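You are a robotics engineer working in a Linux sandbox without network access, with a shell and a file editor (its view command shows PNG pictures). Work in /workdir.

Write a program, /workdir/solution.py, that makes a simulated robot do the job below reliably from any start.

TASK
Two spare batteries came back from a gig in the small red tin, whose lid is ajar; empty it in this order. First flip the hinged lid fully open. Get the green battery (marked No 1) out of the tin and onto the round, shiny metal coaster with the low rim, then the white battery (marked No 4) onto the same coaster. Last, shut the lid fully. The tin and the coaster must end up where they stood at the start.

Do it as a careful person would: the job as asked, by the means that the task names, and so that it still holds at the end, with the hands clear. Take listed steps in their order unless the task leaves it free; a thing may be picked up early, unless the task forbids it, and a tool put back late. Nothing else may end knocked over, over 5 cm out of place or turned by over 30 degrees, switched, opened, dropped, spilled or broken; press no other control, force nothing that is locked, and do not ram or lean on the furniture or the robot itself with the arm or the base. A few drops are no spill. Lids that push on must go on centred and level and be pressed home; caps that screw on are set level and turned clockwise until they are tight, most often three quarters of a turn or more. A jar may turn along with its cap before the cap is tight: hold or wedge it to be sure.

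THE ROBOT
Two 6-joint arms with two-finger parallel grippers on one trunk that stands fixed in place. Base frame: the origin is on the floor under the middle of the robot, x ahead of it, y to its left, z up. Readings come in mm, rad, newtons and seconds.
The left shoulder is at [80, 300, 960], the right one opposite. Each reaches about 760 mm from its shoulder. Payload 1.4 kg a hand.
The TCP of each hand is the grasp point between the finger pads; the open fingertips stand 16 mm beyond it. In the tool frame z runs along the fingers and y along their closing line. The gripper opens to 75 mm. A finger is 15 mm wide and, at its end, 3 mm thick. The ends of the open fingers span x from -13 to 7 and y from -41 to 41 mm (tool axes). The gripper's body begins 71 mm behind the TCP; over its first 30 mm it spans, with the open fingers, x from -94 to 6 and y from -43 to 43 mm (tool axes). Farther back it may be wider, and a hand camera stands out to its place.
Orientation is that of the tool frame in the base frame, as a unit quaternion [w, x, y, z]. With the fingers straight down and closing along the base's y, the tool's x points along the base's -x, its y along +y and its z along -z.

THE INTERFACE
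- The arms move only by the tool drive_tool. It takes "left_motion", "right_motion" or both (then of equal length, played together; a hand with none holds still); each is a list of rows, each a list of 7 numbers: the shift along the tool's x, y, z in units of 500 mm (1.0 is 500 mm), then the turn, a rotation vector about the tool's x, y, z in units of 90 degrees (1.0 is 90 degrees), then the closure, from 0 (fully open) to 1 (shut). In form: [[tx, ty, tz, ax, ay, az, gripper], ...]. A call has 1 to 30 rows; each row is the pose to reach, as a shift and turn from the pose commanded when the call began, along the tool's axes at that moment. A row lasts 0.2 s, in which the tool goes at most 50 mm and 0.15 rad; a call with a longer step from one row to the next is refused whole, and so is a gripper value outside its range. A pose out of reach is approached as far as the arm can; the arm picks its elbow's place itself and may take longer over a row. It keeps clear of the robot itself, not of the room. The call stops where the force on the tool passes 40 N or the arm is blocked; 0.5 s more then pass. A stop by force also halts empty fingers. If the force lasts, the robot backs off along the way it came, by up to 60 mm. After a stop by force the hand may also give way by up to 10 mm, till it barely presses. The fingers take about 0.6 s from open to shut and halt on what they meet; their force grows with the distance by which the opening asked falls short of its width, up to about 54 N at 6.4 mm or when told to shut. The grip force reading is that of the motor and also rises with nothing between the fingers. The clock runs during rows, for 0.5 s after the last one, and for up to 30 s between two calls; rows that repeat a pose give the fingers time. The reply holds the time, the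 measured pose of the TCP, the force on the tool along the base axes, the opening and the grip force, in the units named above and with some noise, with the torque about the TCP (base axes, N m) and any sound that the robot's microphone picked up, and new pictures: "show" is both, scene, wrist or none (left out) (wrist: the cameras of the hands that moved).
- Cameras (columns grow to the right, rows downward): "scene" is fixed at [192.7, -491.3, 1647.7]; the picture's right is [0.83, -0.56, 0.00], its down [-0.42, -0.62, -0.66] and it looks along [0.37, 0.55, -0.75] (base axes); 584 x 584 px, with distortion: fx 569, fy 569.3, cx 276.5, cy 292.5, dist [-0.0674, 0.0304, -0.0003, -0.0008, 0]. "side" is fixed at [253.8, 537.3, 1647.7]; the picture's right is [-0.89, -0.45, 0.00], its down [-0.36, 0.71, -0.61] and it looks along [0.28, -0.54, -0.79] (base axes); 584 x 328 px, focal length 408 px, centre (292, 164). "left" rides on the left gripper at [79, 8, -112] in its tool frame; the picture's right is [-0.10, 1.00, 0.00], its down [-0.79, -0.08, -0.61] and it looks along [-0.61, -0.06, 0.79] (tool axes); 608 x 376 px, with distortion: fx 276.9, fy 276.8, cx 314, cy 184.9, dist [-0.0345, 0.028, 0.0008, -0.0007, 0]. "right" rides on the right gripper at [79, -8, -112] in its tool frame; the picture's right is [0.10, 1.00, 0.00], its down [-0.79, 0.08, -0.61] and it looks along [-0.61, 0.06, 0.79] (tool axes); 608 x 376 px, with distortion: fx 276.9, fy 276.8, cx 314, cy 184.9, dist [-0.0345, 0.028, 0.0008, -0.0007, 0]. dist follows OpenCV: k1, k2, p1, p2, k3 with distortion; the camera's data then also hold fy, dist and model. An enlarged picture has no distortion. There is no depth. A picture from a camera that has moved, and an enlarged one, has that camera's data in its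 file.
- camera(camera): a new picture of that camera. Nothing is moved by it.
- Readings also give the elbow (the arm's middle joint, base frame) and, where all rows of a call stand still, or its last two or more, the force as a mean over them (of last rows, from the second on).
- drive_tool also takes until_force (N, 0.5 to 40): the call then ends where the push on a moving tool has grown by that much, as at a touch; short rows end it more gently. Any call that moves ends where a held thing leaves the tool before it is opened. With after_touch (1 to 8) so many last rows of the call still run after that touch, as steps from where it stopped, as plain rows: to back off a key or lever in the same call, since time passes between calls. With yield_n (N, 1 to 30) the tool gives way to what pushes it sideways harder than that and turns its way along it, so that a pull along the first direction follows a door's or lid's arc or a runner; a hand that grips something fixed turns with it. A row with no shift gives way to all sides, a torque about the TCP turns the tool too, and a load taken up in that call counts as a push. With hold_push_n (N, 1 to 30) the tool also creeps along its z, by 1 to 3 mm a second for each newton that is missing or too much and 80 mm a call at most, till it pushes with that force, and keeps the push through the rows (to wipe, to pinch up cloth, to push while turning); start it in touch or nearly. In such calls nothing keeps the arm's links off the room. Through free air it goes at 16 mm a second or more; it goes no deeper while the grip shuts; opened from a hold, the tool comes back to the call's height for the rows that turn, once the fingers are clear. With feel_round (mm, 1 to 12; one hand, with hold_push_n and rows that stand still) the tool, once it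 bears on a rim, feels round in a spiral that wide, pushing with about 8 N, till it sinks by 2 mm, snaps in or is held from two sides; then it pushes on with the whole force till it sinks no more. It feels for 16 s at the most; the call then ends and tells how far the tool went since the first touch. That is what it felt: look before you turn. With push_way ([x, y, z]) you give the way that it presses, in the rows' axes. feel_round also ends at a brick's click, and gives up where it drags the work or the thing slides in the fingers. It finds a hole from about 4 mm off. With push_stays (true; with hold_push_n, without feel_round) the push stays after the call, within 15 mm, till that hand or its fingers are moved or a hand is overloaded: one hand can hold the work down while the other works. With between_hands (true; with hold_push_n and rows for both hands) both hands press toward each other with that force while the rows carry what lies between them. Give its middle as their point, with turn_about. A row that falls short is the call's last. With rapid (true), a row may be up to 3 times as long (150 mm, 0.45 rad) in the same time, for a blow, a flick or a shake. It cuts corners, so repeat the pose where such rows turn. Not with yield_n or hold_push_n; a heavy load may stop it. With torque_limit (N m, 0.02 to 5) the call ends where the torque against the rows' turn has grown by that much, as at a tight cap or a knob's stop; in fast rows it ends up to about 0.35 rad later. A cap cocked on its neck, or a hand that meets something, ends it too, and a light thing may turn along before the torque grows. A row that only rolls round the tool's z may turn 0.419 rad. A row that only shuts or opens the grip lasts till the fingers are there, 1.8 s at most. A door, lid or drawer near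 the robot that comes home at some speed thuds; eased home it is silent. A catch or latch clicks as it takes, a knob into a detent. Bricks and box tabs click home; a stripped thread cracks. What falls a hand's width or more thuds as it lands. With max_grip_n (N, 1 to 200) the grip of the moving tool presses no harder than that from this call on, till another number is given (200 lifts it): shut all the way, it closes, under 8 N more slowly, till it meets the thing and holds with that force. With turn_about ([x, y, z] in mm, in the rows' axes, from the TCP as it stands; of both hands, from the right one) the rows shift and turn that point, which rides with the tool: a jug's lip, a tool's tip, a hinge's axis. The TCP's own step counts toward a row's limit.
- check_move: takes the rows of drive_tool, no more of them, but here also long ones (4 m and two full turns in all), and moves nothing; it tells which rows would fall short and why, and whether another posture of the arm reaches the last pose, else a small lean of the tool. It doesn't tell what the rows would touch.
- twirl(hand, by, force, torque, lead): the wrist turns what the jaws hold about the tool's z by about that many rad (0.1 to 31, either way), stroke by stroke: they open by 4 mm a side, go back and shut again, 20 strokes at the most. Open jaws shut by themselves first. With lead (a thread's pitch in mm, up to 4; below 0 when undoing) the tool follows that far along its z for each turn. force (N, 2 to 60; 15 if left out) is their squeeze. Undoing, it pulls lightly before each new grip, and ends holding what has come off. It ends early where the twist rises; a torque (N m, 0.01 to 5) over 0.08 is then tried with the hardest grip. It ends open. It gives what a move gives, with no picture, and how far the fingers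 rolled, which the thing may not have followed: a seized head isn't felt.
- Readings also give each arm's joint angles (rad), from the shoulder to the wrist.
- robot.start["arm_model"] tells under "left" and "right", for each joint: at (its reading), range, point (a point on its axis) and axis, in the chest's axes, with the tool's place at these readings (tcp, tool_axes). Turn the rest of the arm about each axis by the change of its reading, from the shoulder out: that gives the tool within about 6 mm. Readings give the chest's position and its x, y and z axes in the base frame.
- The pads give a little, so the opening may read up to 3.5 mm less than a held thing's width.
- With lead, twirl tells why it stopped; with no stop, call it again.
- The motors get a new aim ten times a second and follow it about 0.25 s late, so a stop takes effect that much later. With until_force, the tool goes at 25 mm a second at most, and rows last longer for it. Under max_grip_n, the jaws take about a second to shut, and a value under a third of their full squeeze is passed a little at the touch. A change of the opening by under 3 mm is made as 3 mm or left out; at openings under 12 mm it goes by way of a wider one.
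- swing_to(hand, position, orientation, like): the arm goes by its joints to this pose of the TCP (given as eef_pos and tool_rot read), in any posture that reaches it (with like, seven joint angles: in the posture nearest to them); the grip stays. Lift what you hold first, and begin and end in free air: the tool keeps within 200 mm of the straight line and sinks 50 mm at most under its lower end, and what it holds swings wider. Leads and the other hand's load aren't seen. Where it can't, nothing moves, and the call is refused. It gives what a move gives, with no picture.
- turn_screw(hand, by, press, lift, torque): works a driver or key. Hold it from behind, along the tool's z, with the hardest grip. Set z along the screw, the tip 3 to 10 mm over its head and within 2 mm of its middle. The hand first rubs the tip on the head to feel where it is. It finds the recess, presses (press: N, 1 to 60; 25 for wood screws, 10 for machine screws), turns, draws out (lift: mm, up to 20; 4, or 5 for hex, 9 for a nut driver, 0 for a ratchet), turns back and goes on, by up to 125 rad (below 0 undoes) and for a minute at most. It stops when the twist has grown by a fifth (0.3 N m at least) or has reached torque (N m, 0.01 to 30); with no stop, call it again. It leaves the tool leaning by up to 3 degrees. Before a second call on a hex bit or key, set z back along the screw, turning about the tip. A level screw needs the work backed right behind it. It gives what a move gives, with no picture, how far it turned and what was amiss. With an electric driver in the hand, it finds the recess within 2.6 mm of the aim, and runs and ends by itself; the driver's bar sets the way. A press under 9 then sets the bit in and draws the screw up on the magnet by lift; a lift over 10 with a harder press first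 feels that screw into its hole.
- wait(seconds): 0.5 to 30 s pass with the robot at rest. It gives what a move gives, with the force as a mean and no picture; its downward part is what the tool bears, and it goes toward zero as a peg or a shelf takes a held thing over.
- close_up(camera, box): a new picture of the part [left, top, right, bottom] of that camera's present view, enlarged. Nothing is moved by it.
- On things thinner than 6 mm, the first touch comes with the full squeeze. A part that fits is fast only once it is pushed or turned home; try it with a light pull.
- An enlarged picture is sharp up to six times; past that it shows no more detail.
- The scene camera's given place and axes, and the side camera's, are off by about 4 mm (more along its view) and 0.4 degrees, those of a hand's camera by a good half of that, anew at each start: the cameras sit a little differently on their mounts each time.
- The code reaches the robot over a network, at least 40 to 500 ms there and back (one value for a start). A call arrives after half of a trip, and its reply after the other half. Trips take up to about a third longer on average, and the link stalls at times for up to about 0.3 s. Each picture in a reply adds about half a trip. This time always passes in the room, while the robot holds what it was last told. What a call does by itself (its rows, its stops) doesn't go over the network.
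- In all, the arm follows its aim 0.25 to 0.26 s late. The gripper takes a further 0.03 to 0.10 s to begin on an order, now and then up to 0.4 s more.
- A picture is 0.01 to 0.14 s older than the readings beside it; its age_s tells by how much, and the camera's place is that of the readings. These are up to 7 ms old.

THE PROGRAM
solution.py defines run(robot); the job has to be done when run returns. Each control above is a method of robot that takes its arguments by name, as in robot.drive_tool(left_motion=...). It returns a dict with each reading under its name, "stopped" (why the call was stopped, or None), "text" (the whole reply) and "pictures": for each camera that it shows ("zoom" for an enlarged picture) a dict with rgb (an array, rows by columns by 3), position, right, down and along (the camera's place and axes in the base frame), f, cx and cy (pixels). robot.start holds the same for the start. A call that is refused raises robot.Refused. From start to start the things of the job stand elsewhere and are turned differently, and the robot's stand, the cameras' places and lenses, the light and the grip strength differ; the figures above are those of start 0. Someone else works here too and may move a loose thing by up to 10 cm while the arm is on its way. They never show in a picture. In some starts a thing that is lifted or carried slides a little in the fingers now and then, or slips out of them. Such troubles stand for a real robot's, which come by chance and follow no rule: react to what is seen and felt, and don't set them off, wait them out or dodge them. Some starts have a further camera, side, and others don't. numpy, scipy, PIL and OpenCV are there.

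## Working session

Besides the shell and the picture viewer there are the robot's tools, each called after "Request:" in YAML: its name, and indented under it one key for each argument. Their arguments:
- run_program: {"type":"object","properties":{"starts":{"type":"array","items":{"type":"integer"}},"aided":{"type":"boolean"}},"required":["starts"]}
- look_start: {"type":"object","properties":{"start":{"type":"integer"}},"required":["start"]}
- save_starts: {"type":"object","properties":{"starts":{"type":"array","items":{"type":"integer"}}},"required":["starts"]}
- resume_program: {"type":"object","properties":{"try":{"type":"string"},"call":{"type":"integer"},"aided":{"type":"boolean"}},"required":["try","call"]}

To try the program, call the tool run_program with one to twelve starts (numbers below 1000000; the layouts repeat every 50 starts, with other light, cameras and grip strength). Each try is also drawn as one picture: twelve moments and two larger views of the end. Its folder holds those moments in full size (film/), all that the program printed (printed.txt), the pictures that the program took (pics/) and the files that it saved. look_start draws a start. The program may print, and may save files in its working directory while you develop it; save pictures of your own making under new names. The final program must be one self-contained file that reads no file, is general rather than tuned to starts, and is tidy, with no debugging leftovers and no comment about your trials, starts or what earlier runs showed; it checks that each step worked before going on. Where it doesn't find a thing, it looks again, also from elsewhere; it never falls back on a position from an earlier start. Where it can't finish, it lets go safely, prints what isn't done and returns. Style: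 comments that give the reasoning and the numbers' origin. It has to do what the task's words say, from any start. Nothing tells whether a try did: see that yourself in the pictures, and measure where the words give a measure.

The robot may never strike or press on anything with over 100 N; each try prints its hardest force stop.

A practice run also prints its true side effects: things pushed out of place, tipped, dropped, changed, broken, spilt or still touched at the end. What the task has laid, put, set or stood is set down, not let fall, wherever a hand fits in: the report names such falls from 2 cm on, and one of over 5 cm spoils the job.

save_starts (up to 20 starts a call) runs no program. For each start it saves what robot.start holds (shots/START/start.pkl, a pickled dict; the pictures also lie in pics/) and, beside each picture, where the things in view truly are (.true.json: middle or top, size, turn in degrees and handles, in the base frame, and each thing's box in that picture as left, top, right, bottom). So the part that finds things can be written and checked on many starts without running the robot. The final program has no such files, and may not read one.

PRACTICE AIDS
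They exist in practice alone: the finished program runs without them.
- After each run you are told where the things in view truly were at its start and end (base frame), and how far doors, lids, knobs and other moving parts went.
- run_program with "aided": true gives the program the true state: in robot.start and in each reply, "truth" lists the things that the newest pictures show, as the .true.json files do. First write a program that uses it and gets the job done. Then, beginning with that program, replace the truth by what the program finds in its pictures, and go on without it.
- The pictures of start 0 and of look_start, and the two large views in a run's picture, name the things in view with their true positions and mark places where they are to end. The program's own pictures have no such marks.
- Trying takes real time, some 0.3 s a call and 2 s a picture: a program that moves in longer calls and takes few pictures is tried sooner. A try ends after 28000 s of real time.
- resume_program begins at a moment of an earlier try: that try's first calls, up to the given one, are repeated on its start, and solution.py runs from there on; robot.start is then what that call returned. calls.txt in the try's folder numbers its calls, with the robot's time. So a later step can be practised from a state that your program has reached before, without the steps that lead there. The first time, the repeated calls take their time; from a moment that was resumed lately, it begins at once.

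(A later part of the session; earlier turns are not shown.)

Request:
run_program:
  starts: [631,633,636,637,645,701,712,726,746,748]

```text
start 631: the program ran to its end; ended at 242 s after 107 calls; force stops 0; side effects: none; picture: runs/060_start631/film.png
truly, at the start (base frame, mm): pick tin lid middle [471.0, 151.0, 971.0], turned to 29.6 degrees (shut 0.0, open 115.0); rechargeable battery middle [458.0, 160.0, 942.0], turned -90.0 degrees; metal coaster middle [469.0, -3.0, 937.0], turned -163.0 degrees; rechargeable battery middle [483.0, 140.0, 942.0], turned -90.0 degrees; desk up key middle [332.0, -496.0, 887.0], slid to -0.0 (shut 0.0, open 2.0); desk down key middle [332.0, -522.0, 887.0], slid to -0.0 (shut 0.0, open 2.0); sit key middle [332.0, -548.0, 887.0], slid to -0.0 (shut 0.0, open 2.0); stand key middle [332.0, -574.0, 887.0], slid to -0.0 (shut 0.0, open 2.0); clear key middle [470.0, 419.0, 946.0], slid to -0.0 (shut 0.0, open 2.0); keypad full stop key middle [470.0, 438.0, 946.0], slid to -0.0 (shut 0.0, open 2.0); keypad enter key middle [490.0, 419.0, 947.0], slid to -0.0 (shut 0.0, open 2.0); pick tin middle [470.0, 150.0, 943.0], turned -40.0 degrees; keypad three key middle [490.0, 438.0, 947.0], slid to -0.0 (shut 0.0, open 2.0); keypad zero key middle [470.0, 466.0, 946.0], slid to -0.0 (shut 0.0, open 2.0); keypad equals key middle [511.0, 419.0, 948.0], slid to -0.0 (shut 0.0, open 2.0); keypad two key middle [490.0, 456.0, 947.0], slid to -0.0 (shut 0.0, open 2.0)
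truly, at the end (base frame, mm): pick tin lid middle [468.0, 147.0, 954.0], turned to -0.0 degrees (shut 0.0, open 115.0); rechargeable battery middle [475.0, 6.0, 948.0], turned -127.0 degrees; metal coaster middle [469.0, -3.0, 937.0], turned -163.0 degrees; rechargeable battery middle [456.0, -18.0, 948.0], turned -127.0 degrees; desk up key middle [332.0, -496.0, 887.0], slid to -0.0 (shut 0.0, open 2.0); desk down key middle [332.0, -522.0, 887.0], slid to -0.0 (shut 0.0, open 2.0); sit key middle [332.0, -548.0, 887.0], slid to -0.0 (shut 0.0, open 2.0); stand key middle [332.0, -574.0, 887.0], slid to -0.0 (shut 0.0, open 2.0); clear key middle [470.0, 419.0, 946.0], slid to -0.0 (shut 0.0, open 2.0); keypad full stop key middle [470.0, 438.0, 946.0], slid to -0.0 (shut 0.0, open 2.0); keypad enter key middle [490.0, 419.0, 947.0], slid to -0.0 (shut 0.0, open 2.0); pick tin middle [470.0, 150.0, 943.0], turned -40.0 degrees; keypad three key middle [490.0, 438.0, 947.0], slid to -0.0 (shut 0.0, open 2.0); keypad equals key middle [511.0, 419.0, 948.0], slid to -0.0 (shut 0.0, open 2.0); keypad zero key middle [470.0, 466.0, 946.0], slid to -0.0 (shut 0.0, open 2.0); keypad two key middle [490.0, 456.0, 947.0], slid to -0.0 (shut 0.0, open 2.0)
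truly, parts that move: pick tin lid turns from 0 (shut) to 115 (open) degrees: 29.6 at the start, -0 to 115 on the way, -0 at the end; desk up key slides from 0 (shut) to 2 (open) mm: -0 at the start, -0 to -0 on the way, -0 at the end; desk down key slides from 0 (shut) to 2 (open) mm: -0 at the start, -0 to -0 on the way, -0 at the end; sit key slides from 0 (shut) to 2 (open) mm: -0 at the start, -0 to -0 on the way, -0 at the end; stand key slides from 0 (shut) to 2 (open) mm: -0 at the start, -0 to -0 on the way, -0 at the end; clear key slides from 0 (shut) to 2 (open) mm: -0 at the start, -0 to -0 on the way, -0 at the end; keypad full stop key slides from 0 (shut) to 2 (open) mm: -0 at the start, -0 to -0 on the way, -0 at the end; keypad enter key slides from 0 (shut) to 2 (open) mm: -0 at the start, -0 to -0 on the way, -0 at the end
Done: find the tin and the coaster
Done: open the lid
Done: lay the green battery on the coaster
Done: lay the white battery on the coaster
Done: shut the lid
Done: see that both batteries still lie on the coaster

start 633: the program ran to its end; ended at 261 s after 115 calls; force stops 0; side effects: none; picture: runs/060_start633/film.png
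truly, at the start (base frame, mm): pick tin lid middle [521.0, 101.0, 971.0], turned to 29.4 degrees (shut 0.0, open 115.0); rechargeable battery middle [508.0, 111.0, 942.0], turned -90.0 degrees; metal coaster middle [430.0, -64.0, 937.0], turned 4.0 degrees; rechargeable battery middle [533.0, 90.0, 942.0], turned -90.0 degrees; desk up key middle [382.0, -546.0, 887.0], slid to -0.0 (shut 0.0, open 2.0); clear key middle [520.0, 369.0, 946.0], slid to -0.0 (shut 0.0, open 2.0); keypad full stop key middle [520.0, 388.0, 946.0], slid to -0.0 (shut 0.0, open 2.0); pick tin middle [520.0, 100.0, 943.0], turned -40.0 degrees; keypad enter key middle [540.0, 369.0, 947.0], slid to -0.0 (shut 0.0, open 2.0); keypad zero key middle [520.0, 416.0, 946.0], slid to -0.0 (shut 0.0, open 2.0); keypad three key middle [540.0, 388.0, 947.0], slid to -0.0 (shut 0.0, open 2.0); keypad equals key middle [561.0, 369.0, 948.0], slid to -0.0 (shut 0.0, open 2.0); keypad two key middle [540.0, 406.0, 947.0], slid to -0.0 (shut 0.0, open 2.0); keypad six key middle [561.0, 388.0, 948.0], slid to -0.0 (shut 0.0, open 2.0); right arrow key middle [520.0, 449.0, 946.0], slid to -0.0 (shut 0.0, open 2.0); keypad one key middle [540.0, 425.0, 947.0], slid to -0.0 (shut 0.0, open 2.0)
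truly, at the end (base frame, mm): pick tin lid middle [518.0, 97.0, 954.0], turned to -0.0 degrees (shut 0.0, open 115.0); rechargeable battery middle [440.0, -55.0, 948.0], turned -136.0 degrees; metal coaster middle [430.0, -64.0, 937.0], turned 4.0 degrees; rechargeable battery middle [419.0, -74.0, 948.0], turned -136.0 degrees; desk up key middle [382.0, -546.0, 887.0], slid to -0.0 (shut 0.0, open 2.0); clear key middle [520.0, 369.0, 946.0], slid to -0.0 (shut 0.0, open 2.0); keypad full stop key middle [520.0, 388.0, 946.0], slid to -0.0 (shut 0.0, open 2.0); keypad enter key middle [540.0, 369.0, 947.0], slid to -0.0 (shut 0.0, open 2.0); pick tin middle [520.0, 100.0, 943.0], turned -40.0 degrees; desk down key middle [382.0, -572.0, 887.0], slid to -0.0 (shut 0.0, open 2.0); keypad three key middle [540.0, 388.0, 947.0], slid to -0.0 (shut 0.0, open 2.0); keypad zero key middle [520.0, 416.0, 946.0], slid to -0.0 (shut 0.0, open 2.0); keypad equals key middle [561.0, 369.0, 948.0], slid to -0.0 (shut 0.0, open 2.0); keypad two key middle [540.0, 406.0, 947.0], slid to -0.0 (shut 0.0, open 2.0); sit key middle [382.0, -598.0, 887.0], slid to -0.0 (shut 0.0, open 2.0); keypad six key middle [561.0, 388.0, 948.0], slid to -0.0 (shut 0.0, open 2.0)
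truly, parts that move: pick tin lid turns from 0 (shut) to 115 (open) degrees: 29.4 at the start, -0 to 114.8 on the way, -0 at the end; desk up key slides from 0 (shut) to 2 (open) mm: -0 at the start, -0 to -0 on the way, -0 at the end; clear key slides from 0 (shut) to 2 (open) mm: -0 at the start, -0 to -0 on the way, -0 at the end; keypad full stop key slides from 0 (shut) to 2 (open) mm: -0 at the start, -0 to -0 on the way, -0 at the end; keypad enter key slides from 0 (shut) to 2 (open) mm: -0 at the start, -0 to -0 on the way, -0 at the end; keypad zero key slides from 0 (shut) to 2 (open) mm: -0 at the start, -0 to -0 on the way, -0 at the end; keypad three key slides from 0 (shut) to 2 (open) mm: -0 at the start, -0 to -0 on the way, -0 at the end; keypad equals key slides from 0 (shut) to 2 (open) mm: -0 at the start, -0 to -0 on the way, -0 at the end
Done: find the tin and the coaster
Done: open the lid
Done: lay the green battery on the coaster
Done: lay the white battery on the coaster
Done: shut the lid
Done: see that both batteries still lie on the coaster

start 636: the program ran to its end; ended at 273 s after 110 calls; force stops 0; side effects: none; picture: runs/060_start636/film.png
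truly, at the start (base frame, mm): pick tin lid middle [471.0, 101.0, 971.0], turned to 29.6 degrees (shut 0.0, open 115.0); rechargeable battery middle [458.0, 110.0, 942.0], turned -90.0 degrees; metal coaster middle [489.0, -24.0, 937.0], turned 147.0 degrees; rechargeable battery middle [483.0, 90.0, 942.0], turned -90.0 degrees; desk up key middle [332.0, -546.0, 887.0], slid to -0.0 (shut 0.0, open 2.0); clear key middle [470.0, 369.0, 946.0], slid to -0.0 (shut 0.0, open 2.0); keypad full stop key middle [470.0, 388.0, 946.0], slid to -0.0 (shut 0.0, open 2.0); desk down key middle [332.0, -572.0, 887.0], slid to -0.0 (shut 0.0, open 2.0); keypad enter key middle [490.0, 369.0, 947.0], slid to -0.0 (shut 0.0, open 2.0); keypad zero key middle [470.0, 416.0, 946.0], slid to -0.0 (shut 0.0, open 2.0); keypad three key middle [490.0, 388.0, 947.0], slid to -0.0 (shut 0.0, open 2.0); sit key middle [332.0, -598.0, 887.0], slid to -0.0 (shut 0.0, open 2.0); keypad two key middle [490.0, 406.0, 947.0], slid to -0.0 (shut 0.0, open 2.0); keypad equals key middle [511.0, 369.0, 948.0], slid to -0.0 (shut 0.0, open 2.0); keypad six key middle [511.0, 388.0, 948.0], slid to -0.0 (shut 0.0, open 2.0); right arrow key middle [470.0, 449.0, 946.0], slid to -0.0 (shut 0.0, open 2.0)
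truly, at the end (base frame, mm): pick tin lid middle [468.0, 97.0, 954.0], turned to -0.0 degrees (shut 0.0, open 115.0); rechargeable battery middle [477.0, -31.0, 948.0], turned -127.0 degrees; metal coaster middle [489.0, -24.0, 937.0], turned 147.0 degrees; rechargeable battery middle [498.0, -12.0, 948.0], turned -127.0 degrees; clear key middle [470.0, 369.0, 946.0], slid to -0.0 (shut 0.0, open 2.0); keypad full stop key middle [470.0, 388.0, 946.0], slid to -0.0 (shut 0.0, open 2.0); desk up key middle [332.0, -546.0, 887.0], slid to -0.0 (shut 0.0, open 2.0); keypad enter key middle [490.0, 369.0, 947.0], slid to -0.0 (shut 0.0, open 2.0); keypad three key middle [490.0, 388.0, 947.0], slid to -0.0 (shut 0.0, open 2.0); keypad zero key middle [470.0, 416.0, 946.0], slid to -0.0 (shut 0.0, open 2.0); desk down key middle [332.0, -572.0, 887.0], slid to -0.0 (shut 0.0, open 2.0); keypad equals key middle [511.0, 369.0, 948.0], slid to -0.0 (shut 0.0, open 2.0); keypad two key middle [490.0, 406.0, 947.0], slid to -0.0 (shut 0.0, open 2.0); keypad six key middle [511.0, 388.0, 948.0], slid to -0.0 (shut 0.0, open 2.0); sit key middle [332.0, -598.0, 887.0], slid to -0.0 (shut 0.0, open 2.0); keypad one key middle [490.0, 425.0, 947.0], slid to -0.0 (shut 0.0, open 2.0)
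truly, parts that move: pick tin lid turns from 0 (shut) to 115 (open) degrees: 29.6 at the start, -0 to 113.4 on the way, -0 at the end; desk up key slides from 0 (shut) to 2 (open) mm: -0 at the start, -0 to -0 on the way, -0 at the end; clear key slides from 0 (shut) to 2 (open) mm: -0 at the start, -0 to -0 on the way, -0 at the end; keypad full stop key slides from 0 (shut) to 2 (open) mm: -0 at the start, -0 to -0 on the way, -0 at the end; desk down key slides from 0 (shut) to 2 (open) mm: -0 at the start, -0 to -0 on the way, -0 at the end; keypad enter key slides from 0 (shut) to 2 (open) mm: -0 at the start, -0 to -0 on the way, -0 at the end; keypad zero key slides from 0 (shut) to 2 (open) mm: -0 at the start, -0 to -0 on the way, -0 at the end; keypad three key slides from 0 (shut) to 2 (open) mm: -0 at the start, -0 to -0 on the way, -0 at the end
Done: find the tin and the coaster
Done: open the lid
Done: lay the green battery on the coaster
Done: lay the white battery on the coaster
Done: shut the lid
Done: see that both batteries still lie on the coaster

start 637: the program ran to its end; ended at 327 s after 155 calls; force stops 0; side effects: none; picture: runs/060_start637/film.png
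truly, at the start (base frame, mm): pick tin lid middle [571.0, 51.0, 971.0], turned to 29.6 degrees (shut 0.0, open 115.0); rechargeable battery middle [558.0, 60.0, 942.0], turned -90.0 degrees; metal coaster middle [643.0, -111.0, 937.0], turned -11.0 degrees; rechargeable battery middle [583.0, 40.0, 942.0], turned -90.0 degrees; clear key middle [570.0, 319.0, 946.0], slid to -0.0 (shut 0.0, open 2.0); keypad full stop key middle [570.0, 338.0, 946.0], slid to -0.0 (shut 0.0, open 2.0); keypad zero key middle [570.0, 366.0, 946.0], slid to -0.0 (shut 0.0, open 2.0); right arrow key middle [570.0, 399.0, 946.0], slid to -0.0 (shut 0.0, open 2.0); keypad enter key middle [590.0, 319.0, 947.0], slid to -0.0 (shut 0.0, open 2.0); keypad three key middle [590.0, 338.0, 947.0], slid to -0.0 (shut 0.0, open 2.0); down arrow key middle [570.0, 418.0, 946.0], slid to -0.0 (shut 0.0, open 2.0); keypad two key middle [590.0, 356.0, 947.0], slid to -0.0 (shut 0.0, open 2.0); keypad one key middle [590.0, 375.0, 947.0], slid to -0.0 (shut 0.0, open 2.0); left arrow key middle [570.0, 436.0, 946.0], slid to -0.0 (shut 0.0, open 2.0); keypad equals key middle [611.0, 319.0, 948.0], slid to -0.0 (shut 0.0, open 2.0); keypad six key middle [611.0, 338.0, 948.0], slid to -0.0 (shut 0.0, open 2.0)
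truly, at the end (base frame, mm): pick tin lid middle [567.0, 46.0, 954.0], turned to -0.0 degrees (shut 0.0, open 115.0); rechargeable battery middle [634.0, -102.0, 948.0], turned -73.0 degrees; metal coaster middle [643.0, -111.0, 937.0], turned -11.0 degrees; rechargeable battery middle [646.0, -132.0, 948.0], turned -72.0 degrees; clear key middle [570.0, 319.0, 946.0], slid to -0.0 (shut 0.0, open 2.0); keypad full stop key middle [570.0, 338.0, 946.0], slid to -0.0 (shut 0.0, open 2.0); keypad zero key middle [570.0, 366.0, 946.0], slid to -0.0 (shut 0.0, open 2.0); keypad enter key middle [590.0, 319.0, 947.0], slid to -0.0 (shut 0.0, open 2.0); right arrow key middle [570.0, 399.0, 946.0], slid to -0.0 (shut 0.0, open 2.0); keypad three key middle [590.0, 338.0, 947.0], slid to -0.0 (shut 0.0, open 2.0); keypad two key middle [590.0, 356.0, 947.0], slid to -0.0 (shut 0.0, open 2.0); down arrow key middle [570.0, 418.0, 946.0], slid to -0.0 (shut 0.0, open 2.0); keypad one key middle [590.0, 375.0, 947.0], slid to -0.0 (shut 0.0, open 2.0); left arrow key middle [570.0, 436.0, 946.0], slid to -0.0 (shut 0.0, open 2.0); keypad equals key middle [611.0, 319.0, 948.0], slid to -0.0 (shut 0.0, open 2.0); keypad six key middle [611.0, 338.0, 948.0], slid to -0.0 (shut 0.0, open 2.0)
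truly, parts that move: pick tin lid turns from 0 (shut) to 115 (open) degrees: 29.6 at the start, -0 to 113.7 on the way, -0 at the end; clear key slides from 0 (shut) to 2 (open) mm: -0 at the start, -0 to -0 on the way, -0 at the end; keypad full stop key slides from 0 (shut) to 2 (open) mm: -0 at the start, -0 to -0 on the way, -0 at the end; keypad zero key slides from 0 (shut) to 2 (open) mm: -0 at the start, -0 to -0 on the way, -0 at the end; right arrow key slides from 0 (shut) to 2 (open) mm: -0 at the start, -0 to -0 on the way, -0 at the end; keypad enter key slides from 0 (shut) to 2 (open) mm: -0 at the start, -0 to -0 on the way, -0 at the end; keypad three key slides from 0 (shut) to 2 (open) mm: -0 at the start, -0 to -0 on the way, -0 at the end; down arrow key slides from 0 (shut) to 2 (open) mm: -0 at the start, -0 to -0 on the way, -0 at the end
Done: find the tin and the coaster
Done: open the lid
Done: lay the green battery on the coaster
Done: lay the white battery on the coaster
Done: shut the lid
Done: see that both batteries still lie on the coaster

start 645: the program ran to its end; ended at 306 s after 127 calls; force stops 0; side effects: none; picture: runs/060_start645/film.png
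truly, at the start (base frame, mm): pick tin lid middle [571.0, 51.0, 971.0], turned to 29.6 degrees (shut 0.0, open 115.0); rechargeable battery middle [558.0, 60.0, 942.0], turned -90.0 degrees; metal coaster middle [676.0, -101.0, 937.0], turned 161.0 degrees; rechargeable battery middle [583.0, 40.0, 942.0], turned -90.0 degrees; clear key middle [570.0, 319.0, 946.0], slid to -0.0 (shut 0.0, open 2.0); keypad full stop key middle [570.0, 338.0, 946.0], slid to -0.0 (shut 0.0, open 2.0); keypad zero key middle [570.0, 366.0, 946.0], slid to -0.0 (shut 0.0, open 2.0); right arrow key middle [570.0, 399.0, 946.0], slid to -0.0 (shut 0.0, open 2.0); keypad enter key middle [590.0, 319.0, 947.0], slid to -0.0 (shut 0.0, open 2.0); keypad three key middle [590.0, 338.0, 947.0], slid to -0.0 (shut 0.0, open 2.0); down arrow key middle [570.0, 418.0, 946.0], slid to -0.0 (shut 0.0, open 2.0); keypad two key middle [590.0, 356.0, 947.0], slid to -0.0 (shut 0.0, open 2.0); keypad one key middle [590.0, 375.0, 947.0], slid to -0.0 (shut 0.0, open 2.0); left arrow key middle [570.0, 436.0, 946.0], slid to -0.0 (shut 0.0, open 2.0); keypad equals key middle [611.0, 319.0, 948.0], slid to -0.0 (shut 0.0, open 2.0); up arrow key middle [590.0, 418.0, 947.0], slid to -0.0 (shut 0.0, open 2.0)
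truly, at the end (base frame, mm): pick tin lid middle [568.0, 47.0, 954.0], turned to -0.0 degrees (shut 0.0, open 115.0); rechargeable battery middle [666.0, -92.0, 948.0], turned -72.0 degrees; metal coaster middle [676.0, -101.0, 937.0], turned 161.0 degrees; rechargeable battery middle [684.0, -117.0, 948.0], turned -72.0 degrees; clear key middle [570.0, 319.0, 946.0], slid to -0.0 (shut 0.0, open 2.0); keypad full stop key middle [570.0, 338.0, 946.0], slid to -0.0 (shut 0.0, open 2.0); keypad zero key middle [570.0, 366.0, 946.0], slid to -0.0 (shut 0.0, open 2.0); right arrow key middle [570.0, 399.0, 946.0], slid to -0.0 (shut 0.0, open 2.0); keypad enter key middle [590.0, 319.0, 947.0], slid to -0.0 (shut 0.0, open 2.0); keypad three key middle [590.0, 338.0, 947.0], slid to -0.0 (shut 0.0, open 2.0); keypad two key middle [590.0, 356.0, 947.0], slid to -0.0 (shut 0.0, open 2.0); down arrow key middle [570.0, 418.0, 946.0], slid to -0.0 (shut 0.0, open 2.0); keypad one key middle [590.0, 375.0, 947.0], slid to -0.0 (shut 0.0, open 2.0); left arrow key middle [570.0, 436.0, 946.0], slid to -0.0 (shut 0.0, open 2.0); keypad equals key middle [611.0, 319.0, 948.0], slid to -0.0 (shut 0.0, open 2.0); keypad six key middle [611.0, 338.0, 948.0], slid to -0.0 (shut 0.0, open 2.0)
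truly, parts that move: pick tin lid turns from 0 (shut) to 115 (open) degrees: 29.6 at the start, -0 to 114.9 on the way, -0 at the end; clear key slides from 0 (shut) to 2 (open) mm: -0 at the start, -0 to -0 on the way, -0 at the end; keypad full stop key slides from 0 (shut) to 2 (open) mm: -0 at the start, -0 to -0 on the way, -0 at the end; keypad zero key slides from 0 (shut) to 2 (open) mm: -0 at the start, -0 to -0 on the way, -0 at the end; right arrow key slides from 0 (shut) to 2 (open) mm: -0 at the start, -0 to -0 on the way, -0 at the end; keypad enter key slides from 0 (shut) to 2 (open) mm: -0 at the start, -0 to -0 on the way, -0 at the end; keypad three key slides from 0 (shut) to 2 (open) mm: -0 at the start, -0 to -0 on the way, -0 at the end; down arrow key slides from 0 (shut) to 2 (open) mm: -0 at the start, -0 to -0 on the way, -0 at the end
Done: find the tin and the coaster
Done: open the lid
Done: lay the green battery on the coaster
Done: lay the white battery on the coaster
Done: shut the lid
Done: see that both batteries still lie on the coaster

start 701: the program ran to its end; ended at 420 s after 202 calls; force stops 0; side effects: none; picture: runs/060_start701/film.png
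truly, at the start (base frame, mm): pick tin lid middle [621.0, 101.0, 971.0], turned to 29.6 degrees (shut 0.0, open 115.0); rechargeable battery middle [608.0, 110.0, 942.0], turned -90.0 degrees; metal coaster middle [777.0, -55.0, 937.0], turned -169.0 degrees; rechargeable battery middle [633.0, 90.0, 942.0], turned -90.0 degrees; keypad zero key middle [620.0, 416.0, 946.0], slid to -0.0 (shut 0.0, open 2.0); mouse pad middle [685.0, -301.0, 934.0], turned -90.0 degrees; pick tin middle [620.0, 100.0, 943.0], turned -40.0 degrees; right shift key middle [640.0, 526.0, 947.0], slid to -0.0 (shut 0.0, open 2.0); desk mat middle [682.0, 113.0, 931.0], turned -90.0 degrees; enter key middle [661.0, 522.0, 948.0], slid to -0.0 (shut 0.0, open 2.0); mouse middle [750.0, -423.0, 958.0], turned -90.0 degrees; backspace key middle [703.0, 520.0, 951.0], slid to -0.0 (shut 0.0, open 2.0); keyboard middle [670.0, 570.0, 941.0], turned -90.0 degrees; left mouse key middle [786.0, -418.0, 967.0], slid to -0.0 (shut 0.0, open 1.0); scroll wheel middle [786.0, -430.0, 965.0], turned to -0.0 degrees (shut 0.0, open 360.0); space key middle [620.0, 648.0, 946.0], slid to -0.0 (shut 0.0, open 2.0)
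truly, at the end (base frame, mm): pick tin lid middle [617.0, 97.0, 954.0], turned to -0.0 degrees (shut 0.0, open 115.0); rechargeable battery middle [777.0, -72.0, 948.0], turned -40.0 degrees; metal coaster middle [777.0, -55.0, 937.0], turned -169.0 degrees; rechargeable battery middle [761.0, -52.0, 948.0], turned -40.0 degrees; clear key middle [620.0, 369.0, 946.0], slid to -0.0 (shut 0.0, open 2.0); keypad full stop key middle [620.0, 388.0, 946.0], slid to -0.0 (shut 0.0, open 2.0); keypad enter key middle [640.0, 369.0, 947.0], slid to -0.0 (shut 0.0, open 2.0); keypad zero key middle [620.0, 416.0, 946.0], slid to -0.0 (shut 0.0, open 2.0); keypad three key middle [640.0, 388.0, 947.0], slid to -0.0 (shut 0.0, open 2.0); right arrow key middle [620.0, 449.0, 946.0], slid to -0.0 (shut 0.0, open 2.0); keypad equals key middle [661.0, 369.0, 948.0], slid to -0.0 (shut 0.0, open 2.0); keypad one key middle [640.0, 425.0, 947.0], slid to -0.0 (shut 0.0, open 2.0); keypad six key middle [661.0, 388.0, 948.0], slid to -0.0 (shut 0.0, open 2.0); mouse pad middle [685.0, -301.0, 934.0], turned -90.0 degrees; down arrow key middle [620.0, 468.0, 946.0], slid to -0.0 (shut 0.0, open 2.0); keypad plus key middle [682.0, 369.0, 950.0], slid to -0.0 (shut 0.0, open 2.0)
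truly, parts that move: pick tin lid turns from 0 (shut) to 115 (open) degrees: 29.6 at the start, -0 to 114.7 on the way, -0 at the end; keypad zero key slides from 0 (shut) to 2 (open) mm: -0 at the start, -0 to -0 on the way, -0 at the end; right shift key slides from 0 (shut) to 2 (open) mm: -0 at the start, -0 to -0 on the way, -0 at the end; enter key slides from 0 (shut) to 2 (open) mm: -0 at the start, -0 to -0 on the way, -0 at the end; backspace key slides from 0 (shut) to 2 (open) mm: -0 at the start, -0 to -0 on the way, -0 at the end; left mouse key slides from 0 (shut) to 1 (open) mm: -0 at the start, -0 to -0 on the way, -0 at the end; scroll wheel turns from 0 (shut) to 360 (open) degrees: -0 at the start, -0 to -0 on the way, -0 at the end; space key slides from 0 (shut) to 2 (open) mm: -0 at the start, -0 to -0 on the way, -0 at the end
Done: find the tin and the coaster
Done: open the lid
Done: lay the green battery on the coaster
Done: lay the white battery on the coaster
Done: shut the lid
Done: see that both batteries still lie on the coaster

start 712: the program ran to its end; ended at 414 s after 226 calls; force stops 0; side effects: none; picture: runs/060_start712/film.png
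truly, at the start (base frame, mm): pick tin lid middle [621.0, 101.0, 971.0], turned to 29.6 degrees (shut 0.0, open 115.0); rechargeable battery middle [608.0, 110.0, 942.0], turned -90.0 degrees; metal coaster middle [752.0, -3.0, 937.0], turned 90.0 degrees; rechargeable battery middle [633.0, 90.0, 942.0], turned -90.0 degrees; clear key middle [620.0, 369.0, 946.0], slid to -0.0 (shut 0.0, open 2.0); keypad full stop key middle [620.0, 388.0, 946.0], slid to -0.0 (shut 0.0, open 2.0); keypad zero key middle [620.0, 416.0, 946.0], slid to -0.0 (shut 0.0, open 2.0); keypad enter key middle [640.0, 369.0, 947.0], slid to -0.0 (shut 0.0, open 2.0); keypad three key middle [640.0, 388.0, 947.0], slid to -0.0 (shut 0.0, open 2.0); keypad two key middle [640.0, 406.0, 947.0], slid to -0.0 (shut 0.0, open 2.0); right arrow key middle [620.0, 449.0, 946.0], slid to -0.0 (shut 0.0, open 2.0); keypad equals key middle [661.0, 369.0, 948.0], slid to -0.0 (shut 0.0, open 2.0); keypad one key middle [640.0, 425.0, 947.0], slid to -0.0 (shut 0.0, open 2.0); keypad six key middle [661.0, 388.0, 948.0], slid to -0.0 (shut 0.0, open 2.0); down arrow key middle [620.0, 468.0, 946.0], slid to -0.0 (shut 0.0, open 2.0); keypad five key middle [661.0, 406.0, 948.0], slid to -0.0 (shut 0.0, open 2.0)
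truly, at the end (base frame, mm): pick tin lid middle [650.0, 136.0, 986.0], turned to 115.0 degrees (shut 0.0, open 115.0); rechargeable battery middle [779.0, -93.0, 940.0], turned 118.0 degrees; metal coaster middle [752.0, -3.0, 937.0], turned 90.0 degrees; rechargeable battery middle [633.0, 89.0, 942.0], turned -90.0 degrees; clear key middle [620.0, 369.0, 946.0], slid to -0.0 (shut 0.0, open 2.0); keypad full stop key middle [620.0, 388.0, 946.0], slid to -0.0 (shut 0.0, open 2.0); keypad enter key middle [640.0, 369.0, 947.0], slid to -0.0 (shut 0.0, open 2.0); keypad zero key middle [620.0, 416.0, 946.0], slid to -0.0 (shut 0.0, open 2.0); keypad three key middle [640.0, 388.0, 947.0], slid to -0.0 (shut 0.0, open 2.0); keypad two key middle [640.0, 406.0, 947.0], slid to -0.0 (shut 0.0, open 2.0); keypad equals key middle [661.0, 369.0, 948.0], slid to -0.0 (shut 0.0, open 2.0); right arrow key middle [620.0, 449.0, 946.0], slid to -0.0 (shut 0.0, open 2.0); keypad one key middle [640.0, 425.0, 947.0], slid to -0.0 (shut 0.0, open 2.0); keypad six key middle [661.0, 388.0, 948.0], slid to -0.0 (shut 0.0, open 2.0); down arrow key middle [620.0, 468.0, 946.0], slid to -0.0 (shut 0.0, open 2.0); keypad five key middle [661.0, 406.0, 948.0], slid to -0.0 (shut 0.0, open 2.0)
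truly, parts that move: pick tin lid turns from 0 (shut) to 115 (open) degrees: 29.6 at the start, 29.6 to 115 on the way, 115 at the end; clear key slides from 0 (shut) to 2 (open) mm: -0 at the start, -0 to -0 on the way, -0 at the end; keypad full stop key slides from 0 (shut) to 2 (open) mm: -0 at the start, -0 to -0 on the way, -0 at the end; keypad zero key slides from 0 (shut) to 2 (open) mm: -0 at the start, -0 to -0 on the way, -0 at the end; keypad enter key slides from 0 (shut) to 2 (open) mm: -0 at the start, -0 to -0 on the way, -0 at the end; keypad three key slides from 0 (shut) to 2 (open) mm: -0 at the start, -0 to -0 on the way, -0 at the end; keypad two key slides from 0 (shut) to 2 (open) mm: -0 at the start, -0 to -0 on the way, -0 at the end; right arrow key slides from 0 (shut) to 2 (open) mm: -0 at the start, -0 to -0 on the way, -0 at the end
Done: find the tin and the coaster
Done: open the lid
Trying again: the green battery or the coaster is out of reach
Trying again: the green battery or the coaster is out of reach
Trying again: the green battery or the coaster is out of reach
Trying again: the green battery or the coaster is out of reach
Trying again: the green battery or the coaster is out of reach
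Trying again: the green battery or the coaster is out of reach
Trying again: the green battery or the coaster is out of reach
Trying again: the green battery or the coaster is out of reach
Trying again: the green battery or the coaster is out of reach
Trying again: the green battery or the coaster is out of reach
Trying again: the green battery or the coaster is out of reach
Trying again: the green battery or the coaster is out of reach
Trying again: the green battery or the coaster is out of reach
Trying again: the green battery or the coaster is out of reach
Trying again: the green battery or the coaster is out of reach
Trying again: the green battery or the coaster is out of reach
Trying again: the green battery or the coaster is out of reach
Trying again: the green battery or the coaster is out of reach
Stopped, as it went wrong too often. Not done: lay the green battery on the coaster; lay the white battery on the coaster; shut the lid; see that both batteries still lie on the coaster

start 726: the program ran to its end; ended at 461 s after 197 calls; force stops 0; side effects: none; picture: runs/060_start726/film.png
truly, at the start (base frame, mm): pick tin lid middle [621.0, 1.0, 971.0], turned to 29.6 degrees (shut 0.0, open 115.0); rechargeable battery middle [608.0, 10.0, 942.0], turned -90.0 degrees; metal coaster middle [780.0, -130.0, 937.0], turned -59.0 degrees; rechargeable battery middle [633.0, -10.0, 942.0], turned -90.0 degrees; keypad zero key middle [620.0, 316.0, 946.0], slid to -0.0 (shut 0.0, open 2.0); keypad full stop key middle [620.0, 288.0, 946.0], slid to -0.0 (shut 0.0, open 2.0); clear key middle [620.0, 269.0, 946.0], slid to -0.0 (shut 0.0, open 2.0); right arrow key middle [620.0, 349.0, 946.0], slid to -0.0 (shut 0.0, open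 2.0); down arrow key middle [620.0, 368.0, 946.0], slid to -0.0 (shut 0.0, open 2.0); left arrow key middle [620.0, 386.0, 946.0], slid to -0.0 (shut 0.0, open 2.0); keypad two key middle [640.0, 306.0, 947.0], slid to -0.0 (shut 0.0, open 2.0); keypad three key middle [640.0, 288.0, 947.0], slid to -0.0 (shut 0.0, open 2.0); keypad one key middle [640.0, 325.0, 947.0], slid to -0.0 (shut 0.0, open 2.0); keypad enter key middle [640.0, 269.0, 947.0], slid to -0.0 (shut 0.0, open 2.0); right control key middle [620.0, 416.0, 946.0], slid to -0.0 (shut 0.0, open 2.0); up arrow key middle [640.0, 368.0, 947.0], slid to -0.0 (shut 0.0, open 2.0)
truly, at the end (base frame, mm): pick tin lid middle [618.0, -3.0, 954.0], turned to -0.0 degrees (shut 0.0, open 115.0); rechargeable battery middle [770.0, -167.0, 948.0], turned -46.0 degrees; metal coaster middle [781.0, -129.0, 937.0], turned -59.0 degrees; rechargeable battery middle [765.0, -126.0, 948.0], turned -47.0 degrees; keypad zero key middle [620.0, 316.0, 946.0], slid to -0.0 (shut 0.0, open 2.0); keypad full stop key middle [620.0, 288.0, 946.0], slid to -0.0 (shut 0.0, open 2.0); clear key middle [620.0, 269.0, 946.0], slid to -0.0 (shut 0.0, open 2.0); right arrow key middle [620.0, 349.0, 946.0], slid to -0.0 (shut 0.0, open 2.0); down arrow key middle [620.0, 368.0, 946.0], slid to -0.0 (shut 0.0, open 2.0); left arrow key middle [620.0, 386.0, 946.0], slid to -0.0 (shut 0.0, open 2.0); keypad two key middle [640.0, 306.0, 947.0], slid to -0.0 (shut 0.0, open 2.0); keypad three key middle [640.0, 288.0, 947.0], slid to -0.0 (shut 0.0, open 2.0); keypad one key middle [640.0, 325.0, 947.0], slid to -0.0 (shut 0.0, open 2.0); keypad enter key middle [640.0, 269.0, 947.0], slid to -0.0 (shut 0.0, open 2.0); up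 arrow key middle [640.0, 368.0, 947.0], slid to -0.0 (shut 0.0, open 2.0); right control key middle [620.0, 416.0, 946.0], slid to -0.0 (shut 0.0, open 2.0)
truly, parts that move: pick tin lid turns from 0 (shut) to 115 (open) degrees: 29.6 at the start, -0 to 115 on the way, -0 at the end; keypad zero key slides from 0 (shut) to 2 (open) mm: -0 at the start, -0 to -0 on the way, -0 at the end; keypad full stop key slides from 0 (shut) to 2 (open) mm: -0 at the start, -0 to -0 on the way, -0 at the end; clear key slides from 0 (shut) to 2 (open) mm: -0 at the start, -0 to -0 on the way, -0 at the end; right arrow key slides from 0 (shut) to 2 (open) mm: -0 at the start, -0 to -0 on the way, -0 at the end; down arrow key slides from 0 (shut) to 2 (open) mm: -0 at the start, -0 to -0 on the way, -0 at the end; left arrow key slides from 0 (shut) to 2 (open) mm: -0 at the start, -0 to -0 on the way, -0 at the end; keypad two key slides from 0 (shut) to 2 (open) mm: -0 at the start, -0 to -0 on the way, -0 at the end
Done: find the tin and the coaster
Done: open the lid
Done: lay the green battery on the coaster
Done: lay the white battery on the coaster
Done: shut the lid
Done: see that both batteries still lie on the coaster

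start 746: the program ran to its end; ended at 475 s after 231 calls; force stops 0; side effects: none; picture: runs/060_start746/film.png
truly, at the start (base frame, mm): pick tin lid middle [621.0, 101.0, 971.0], turned to 29.6 degrees (shut 0.0, open 115.0); rechargeable battery middle [608.0, 110.0, 942.0], turned -90.0 degrees; metal coaster middle [760.0, -11.0, 937.0], turned -67.0 degrees; rechargeable battery middle [633.0, 90.0, 942.0], turned -90.0 degrees; clear key middle [620.0, 369.0, 946.0], slid to -0.0 (shut 0.0, open 2.0); keypad full stop key middle [620.0, 388.0, 946.0], slid to -0.0 (shut 0.0, open 2.0); keypad zero key middle [620.0, 416.0, 946.0], slid to -0.0 (shut 0.0, open 2.0); keypad enter key middle [640.0, 369.0, 947.0], slid to -0.0 (shut 0.0, open 2.0); keypad three key middle [640.0, 388.0, 947.0], slid to -0.0 (shut 0.0, open 2.0); keypad two key middle [640.0, 406.0, 947.0], slid to -0.0 (shut 0.0, open 2.0); right arrow key middle [620.0, 449.0, 946.0], slid to -0.0 (shut 0.0, open 2.0); keypad equals key middle [661.0, 369.0, 948.0], slid to -0.0 (shut 0.0, open 2.0); keypad one key middle [640.0, 425.0, 947.0], slid to -0.0 (shut 0.0, open 2.0); down arrow key middle [620.0, 468.0, 946.0], slid to -0.0 (shut 0.0, open 2.0); keypad six key middle [661.0, 388.0, 948.0], slid to -0.0 (shut 0.0, open 2.0); mouse pad middle [685.0, -301.0, 934.0], turned -90.0 degrees
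truly, at the end (base frame, mm): pick tin lid middle [617.0, 97.0, 954.0], turned to -0.0 degrees (shut 0.0, open 115.0); rechargeable battery middle [758.0, -27.0, 948.0], turned 145.0 degrees; metal coaster middle [760.0, -11.0, 937.0], turned -67.0 degrees; rechargeable battery middle [741.0, -10.0, 948.0], turned -36.0 degrees; clear key middle [620.0, 369.0, 946.0], slid to -0.0 (shut 0.0, open 2.0); keypad full stop key middle [620.0, 388.0, 946.0], slid to -0.0 (shut 0.0, open 2.0); keypad enter key middle [640.0, 369.0, 947.0], slid to -0.0 (shut 0.0, open 2.0); keypad zero key middle [620.0, 416.0, 946.0], slid to -0.0 (shut 0.0, open 2.0); keypad three key middle [640.0, 388.0, 947.0], slid to -0.0 (shut 0.0, open 2.0); keypad two key middle [640.0, 406.0, 947.0], slid to -0.0 (shut 0.0, open 2.0); keypad equals key middle [661.0, 369.0, 948.0], slid to -0.0 (shut 0.0, open 2.0); right arrow key middle [620.0, 449.0, 946.0], slid to -0.0 (shut 0.0, open 2.0); keypad one key middle [640.0, 425.0, 947.0], slid to -0.0 (shut 0.0, open 2.0); keypad six key middle [661.0, 388.0, 948.0], slid to -0.0 (shut 0.0, open 2.0); down arrow key middle [620.0, 468.0, 946.0], slid to -0.0 (shut 0.0, open 2.0); keypad five key middle [661.0, 406.0, 948.0], slid to -0.0 (shut 0.0, open 2.0)
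truly, parts that move: pick tin lid turns from 0 (shut) to 115 (open) degrees: 29.6 at the start, -0 to 114.5 on the way, -0 at the end; clear key slides from 0 (shut) to 2 (open) mm: -0 at the start, -0 to -0 on the way, -0 at the end; keypad full stop key slides from 0 (shut) to 2 (open) mm: -0 at the start, -0 to -0 on the way, -0 at the end; keypad zero key slides from 0 (shut) to 2 (open) mm: -0 at the start, -0 to -0 on the way, -0 at the end; keypad enter key slides from 0 (shut) to 2 (open) mm: -0 at the start, -0 to -0 on the way, -0 at the end; keypad three key slides from 0 (shut) to 2 (open) mm: -0 at the start, -0 to -0 on the way, -0 at the end; keypad two key slides from 0 (shut) to 2 (open) mm: -0 at the start, -0 to -0 on the way, -0 at the end; right arrow key slides from 0 (shut) to 2 (open) mm: -0 at the start, -0 to -0 on the way, -0 at the end
Done: find the tin and the coaster
Done: open the lid
Trying again: the fingers closed to 0 mm instead of on the green battery
Done: lay the green battery on the coaster
Done: lay the white battery on the coaster
Done: shut the lid
Done: see that both batteries still lie on the coaster

start 748: the program ran to its end; ended at 490 s after 209 calls; force stops 0; side effects: none; picture: runs/060_start748/film.png
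truly, at the start (base frame, mm): pick tin lid middle [621.0, 101.0, 971.0], turned to 29.6 degrees (shut 0.0, open 115.0); rechargeable battery middle [608.0, 110.0, 942.0], turned -90.0 degrees; metal coaster middle [767.0, 9.0, 937.0], turned -101.0 degrees; rechargeable battery middle [633.0, 90.0, 942.0], turned -90.0 degrees; clear key middle [620.0, 369.0, 946.0], slid to -0.0 (shut 0.0, open 2.0); keypad full stop key middle [620.0, 388.0, 946.0], slid to -0.0 (shut 0.0, open 2.0); keypad zero key middle [620.0, 416.0, 946.0], slid to -0.0 (shut 0.0, open 2.0); keypad enter key middle [640.0, 369.0, 947.0], slid to -0.0 (shut 0.0, open 2.0); keypad three key middle [640.0, 388.0, 947.0], slid to -0.0 (shut 0.0, open 2.0); keypad two key middle [640.0, 406.0, 947.0], slid to -0.0 (shut 0.0, open 2.0); right arrow key middle [620.0, 449.0, 946.0], slid to -0.0 (shut 0.0, open 2.0); keypad one key middle [640.0, 425.0, 947.0], slid to -0.0 (shut 0.0, open 2.0); keypad equals key middle [661.0, 369.0, 948.0], slid to -0.0 (shut 0.0, open 2.0); down arrow key middle [620.0, 468.0, 946.0], slid to -0.0 (shut 0.0, open 2.0); keypad six key middle [661.0, 388.0, 948.0], slid to -0.0 (shut 0.0, open 2.0); keypad five key middle [661.0, 406.0, 948.0], slid to -0.0 (shut 0.0, open 2.0)
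truly, at the end (base frame, mm): pick tin lid middle [617.0, 97.0, 954.0], turned to -0.0 degrees (shut 0.0, open 115.0); rechargeable battery middle [766.0, -11.0, 948.0], turned -34.0 degrees; metal coaster middle [767.0, 9.0, 937.0], turned -101.0 degrees; rechargeable battery middle [747.0, 9.0, 948.0], turned -33.0 degrees; clear key middle [620.0, 369.0, 946.0], slid to -0.0 (shut 0.0, open 2.0); keypad full stop key middle [620.0, 388.0, 946.0], slid to -0.0 (shut 0.0, open 2.0); keypad enter key middle [640.0, 369.0, 947.0], slid to -0.0 (shut 0.0, open 2.0); keypad zero key middle [620.0, 416.0, 946.0], slid to -0.0 (shut 0.0, open 2.0); keypad three key middle [640.0, 388.0, 947.0], slid to -0.0 (shut 0.0, open 2.0); keypad two key middle [640.0, 406.0, 947.0], slid to -0.0 (shut 0.0, open 2.0); right arrow key middle [620.0, 449.0, 946.0], slid to -0.0 (shut 0.0, open 2.0); keypad equals key middle [661.0, 369.0, 948.0], slid to -0.0 (shut 0.0, open 2.0); keypad one key middle [640.0, 425.0, 947.0], slid to -0.0 (shut 0.0, open 2.0); keypad six key middle [661.0, 388.0, 948.0], slid to -0.0 (shut 0.0, open 2.0); down arrow key middle [620.0, 468.0, 946.0], slid to -0.0 (shut 0.0, open 2.0); keypad five key middle [661.0, 406.0, 948.0], slid to -0.0 (shut 0.0, open 2.0)
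truly, parts that move: pick tin lid turns from 0 (shut) to 115 (open) degrees: 29.6 at the start, -0 to 114.3 on the way, -0 at the end; clear key slides from 0 (shut) to 2 (open) mm: -0 at the start, -0 to -0 on the way, -0 at the end; keypad full stop key slides from 0 (shut) to 2 (open) mm: -0 at the start, -0 to -0 on the way, -0 at the end; keypad zero key slides from 0 (shut) to 2 (open) mm: -0 at the start, -0 to -0 on the way, -0 at the end; keypad enter key slides from 0 (shut) to 2 (open) mm: -0 at the start, -0 to -0 on the way, -0 at the end; keypad three key slides from 0 (shut) to 2 (open) mm: -0 at the start, -0 to -0 on the way, -0 at the end; keypad two key slides from 0 (shut) to 2 (open) mm: -0 at the start, -0 to -0 on the way, -0 at the end; right arrow key slides from 0 (shut) to 2 (open) mm: -0 at the start, -0 to -0 on the way, -0 at the end
Done: find the tin and the coaster
Done: open the lid
Done: lay the green battery on the coaster
Done: lay the white battery on the coaster
Done: shut the lid
Trying again: the coaster was not seen where it was expected
Done: see that both batteries still lie on the coaster
```

```bash
cd /workdir; ls; ls runs | tail -15; ls runs/060_start712 runs/060_start712/film | head -60; cat runs/060_start712/printed.txt | head -30
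```

```text
dev
m.png
m1.png
m2.png
mont.py
pics
runs
shots
solution.py
start0
summ.py
059_start624
059_start627
059_start628
059_start629
059_start641
060_start631
060_start633
060_start636
060_start637
060_start645
060_start701
060_start712
060_start726
060_start746
060_start748
runs/060_start712:
calls.txt
film
film.png
pics
printed.txt
solution.py

runs/060_start712/film:
00_0s.png
01_17s.png
02_36s.png
03_61s.png
04_91s.png
05_110s.png
06_148s.png
07_180s.png
08_228s.png
09_289s.png
10_343s.png
11_414s.png
Done: find the tin and the coaster
Done: open the lid
Trying again: the green battery or the coaster is out of reach
Trying again: the green battery or the coaster is out of reach
Trying again: the green battery or the coaster is out of reach
Trying again: the green battery or the coaster is out of reach
Trying again: the green battery or the coaster is out of reach
Trying again: the green battery or the coaster is out of reach
Trying again: the green battery or the coaster is out of reach
Trying again: the green battery or the coaster is out of reach
Trying again: the green battery or the coaster is out of reach
Trying again: the green battery or the coaster is out of reach
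Trying again: the green battery or the coaster is out of reach
Trying again: the green battery or the coaster is out of reach
Trying again: the green battery or the coaster is out of reach
Trying again: the green battery or the coaster is out of reach
Trying again: the green battery or the coaster is out of reach
Trying again: the green battery or the coaster is out of reach
Trying again: the green battery or the coaster is out of reach
Trying again: the green battery or the coaster is out of reach
Stopped, as it went wrong too often. Not done: lay the green battery on the coaster; lay the white battery on the coaster; shut the lid; see that both batteries still lie on the coaster
```

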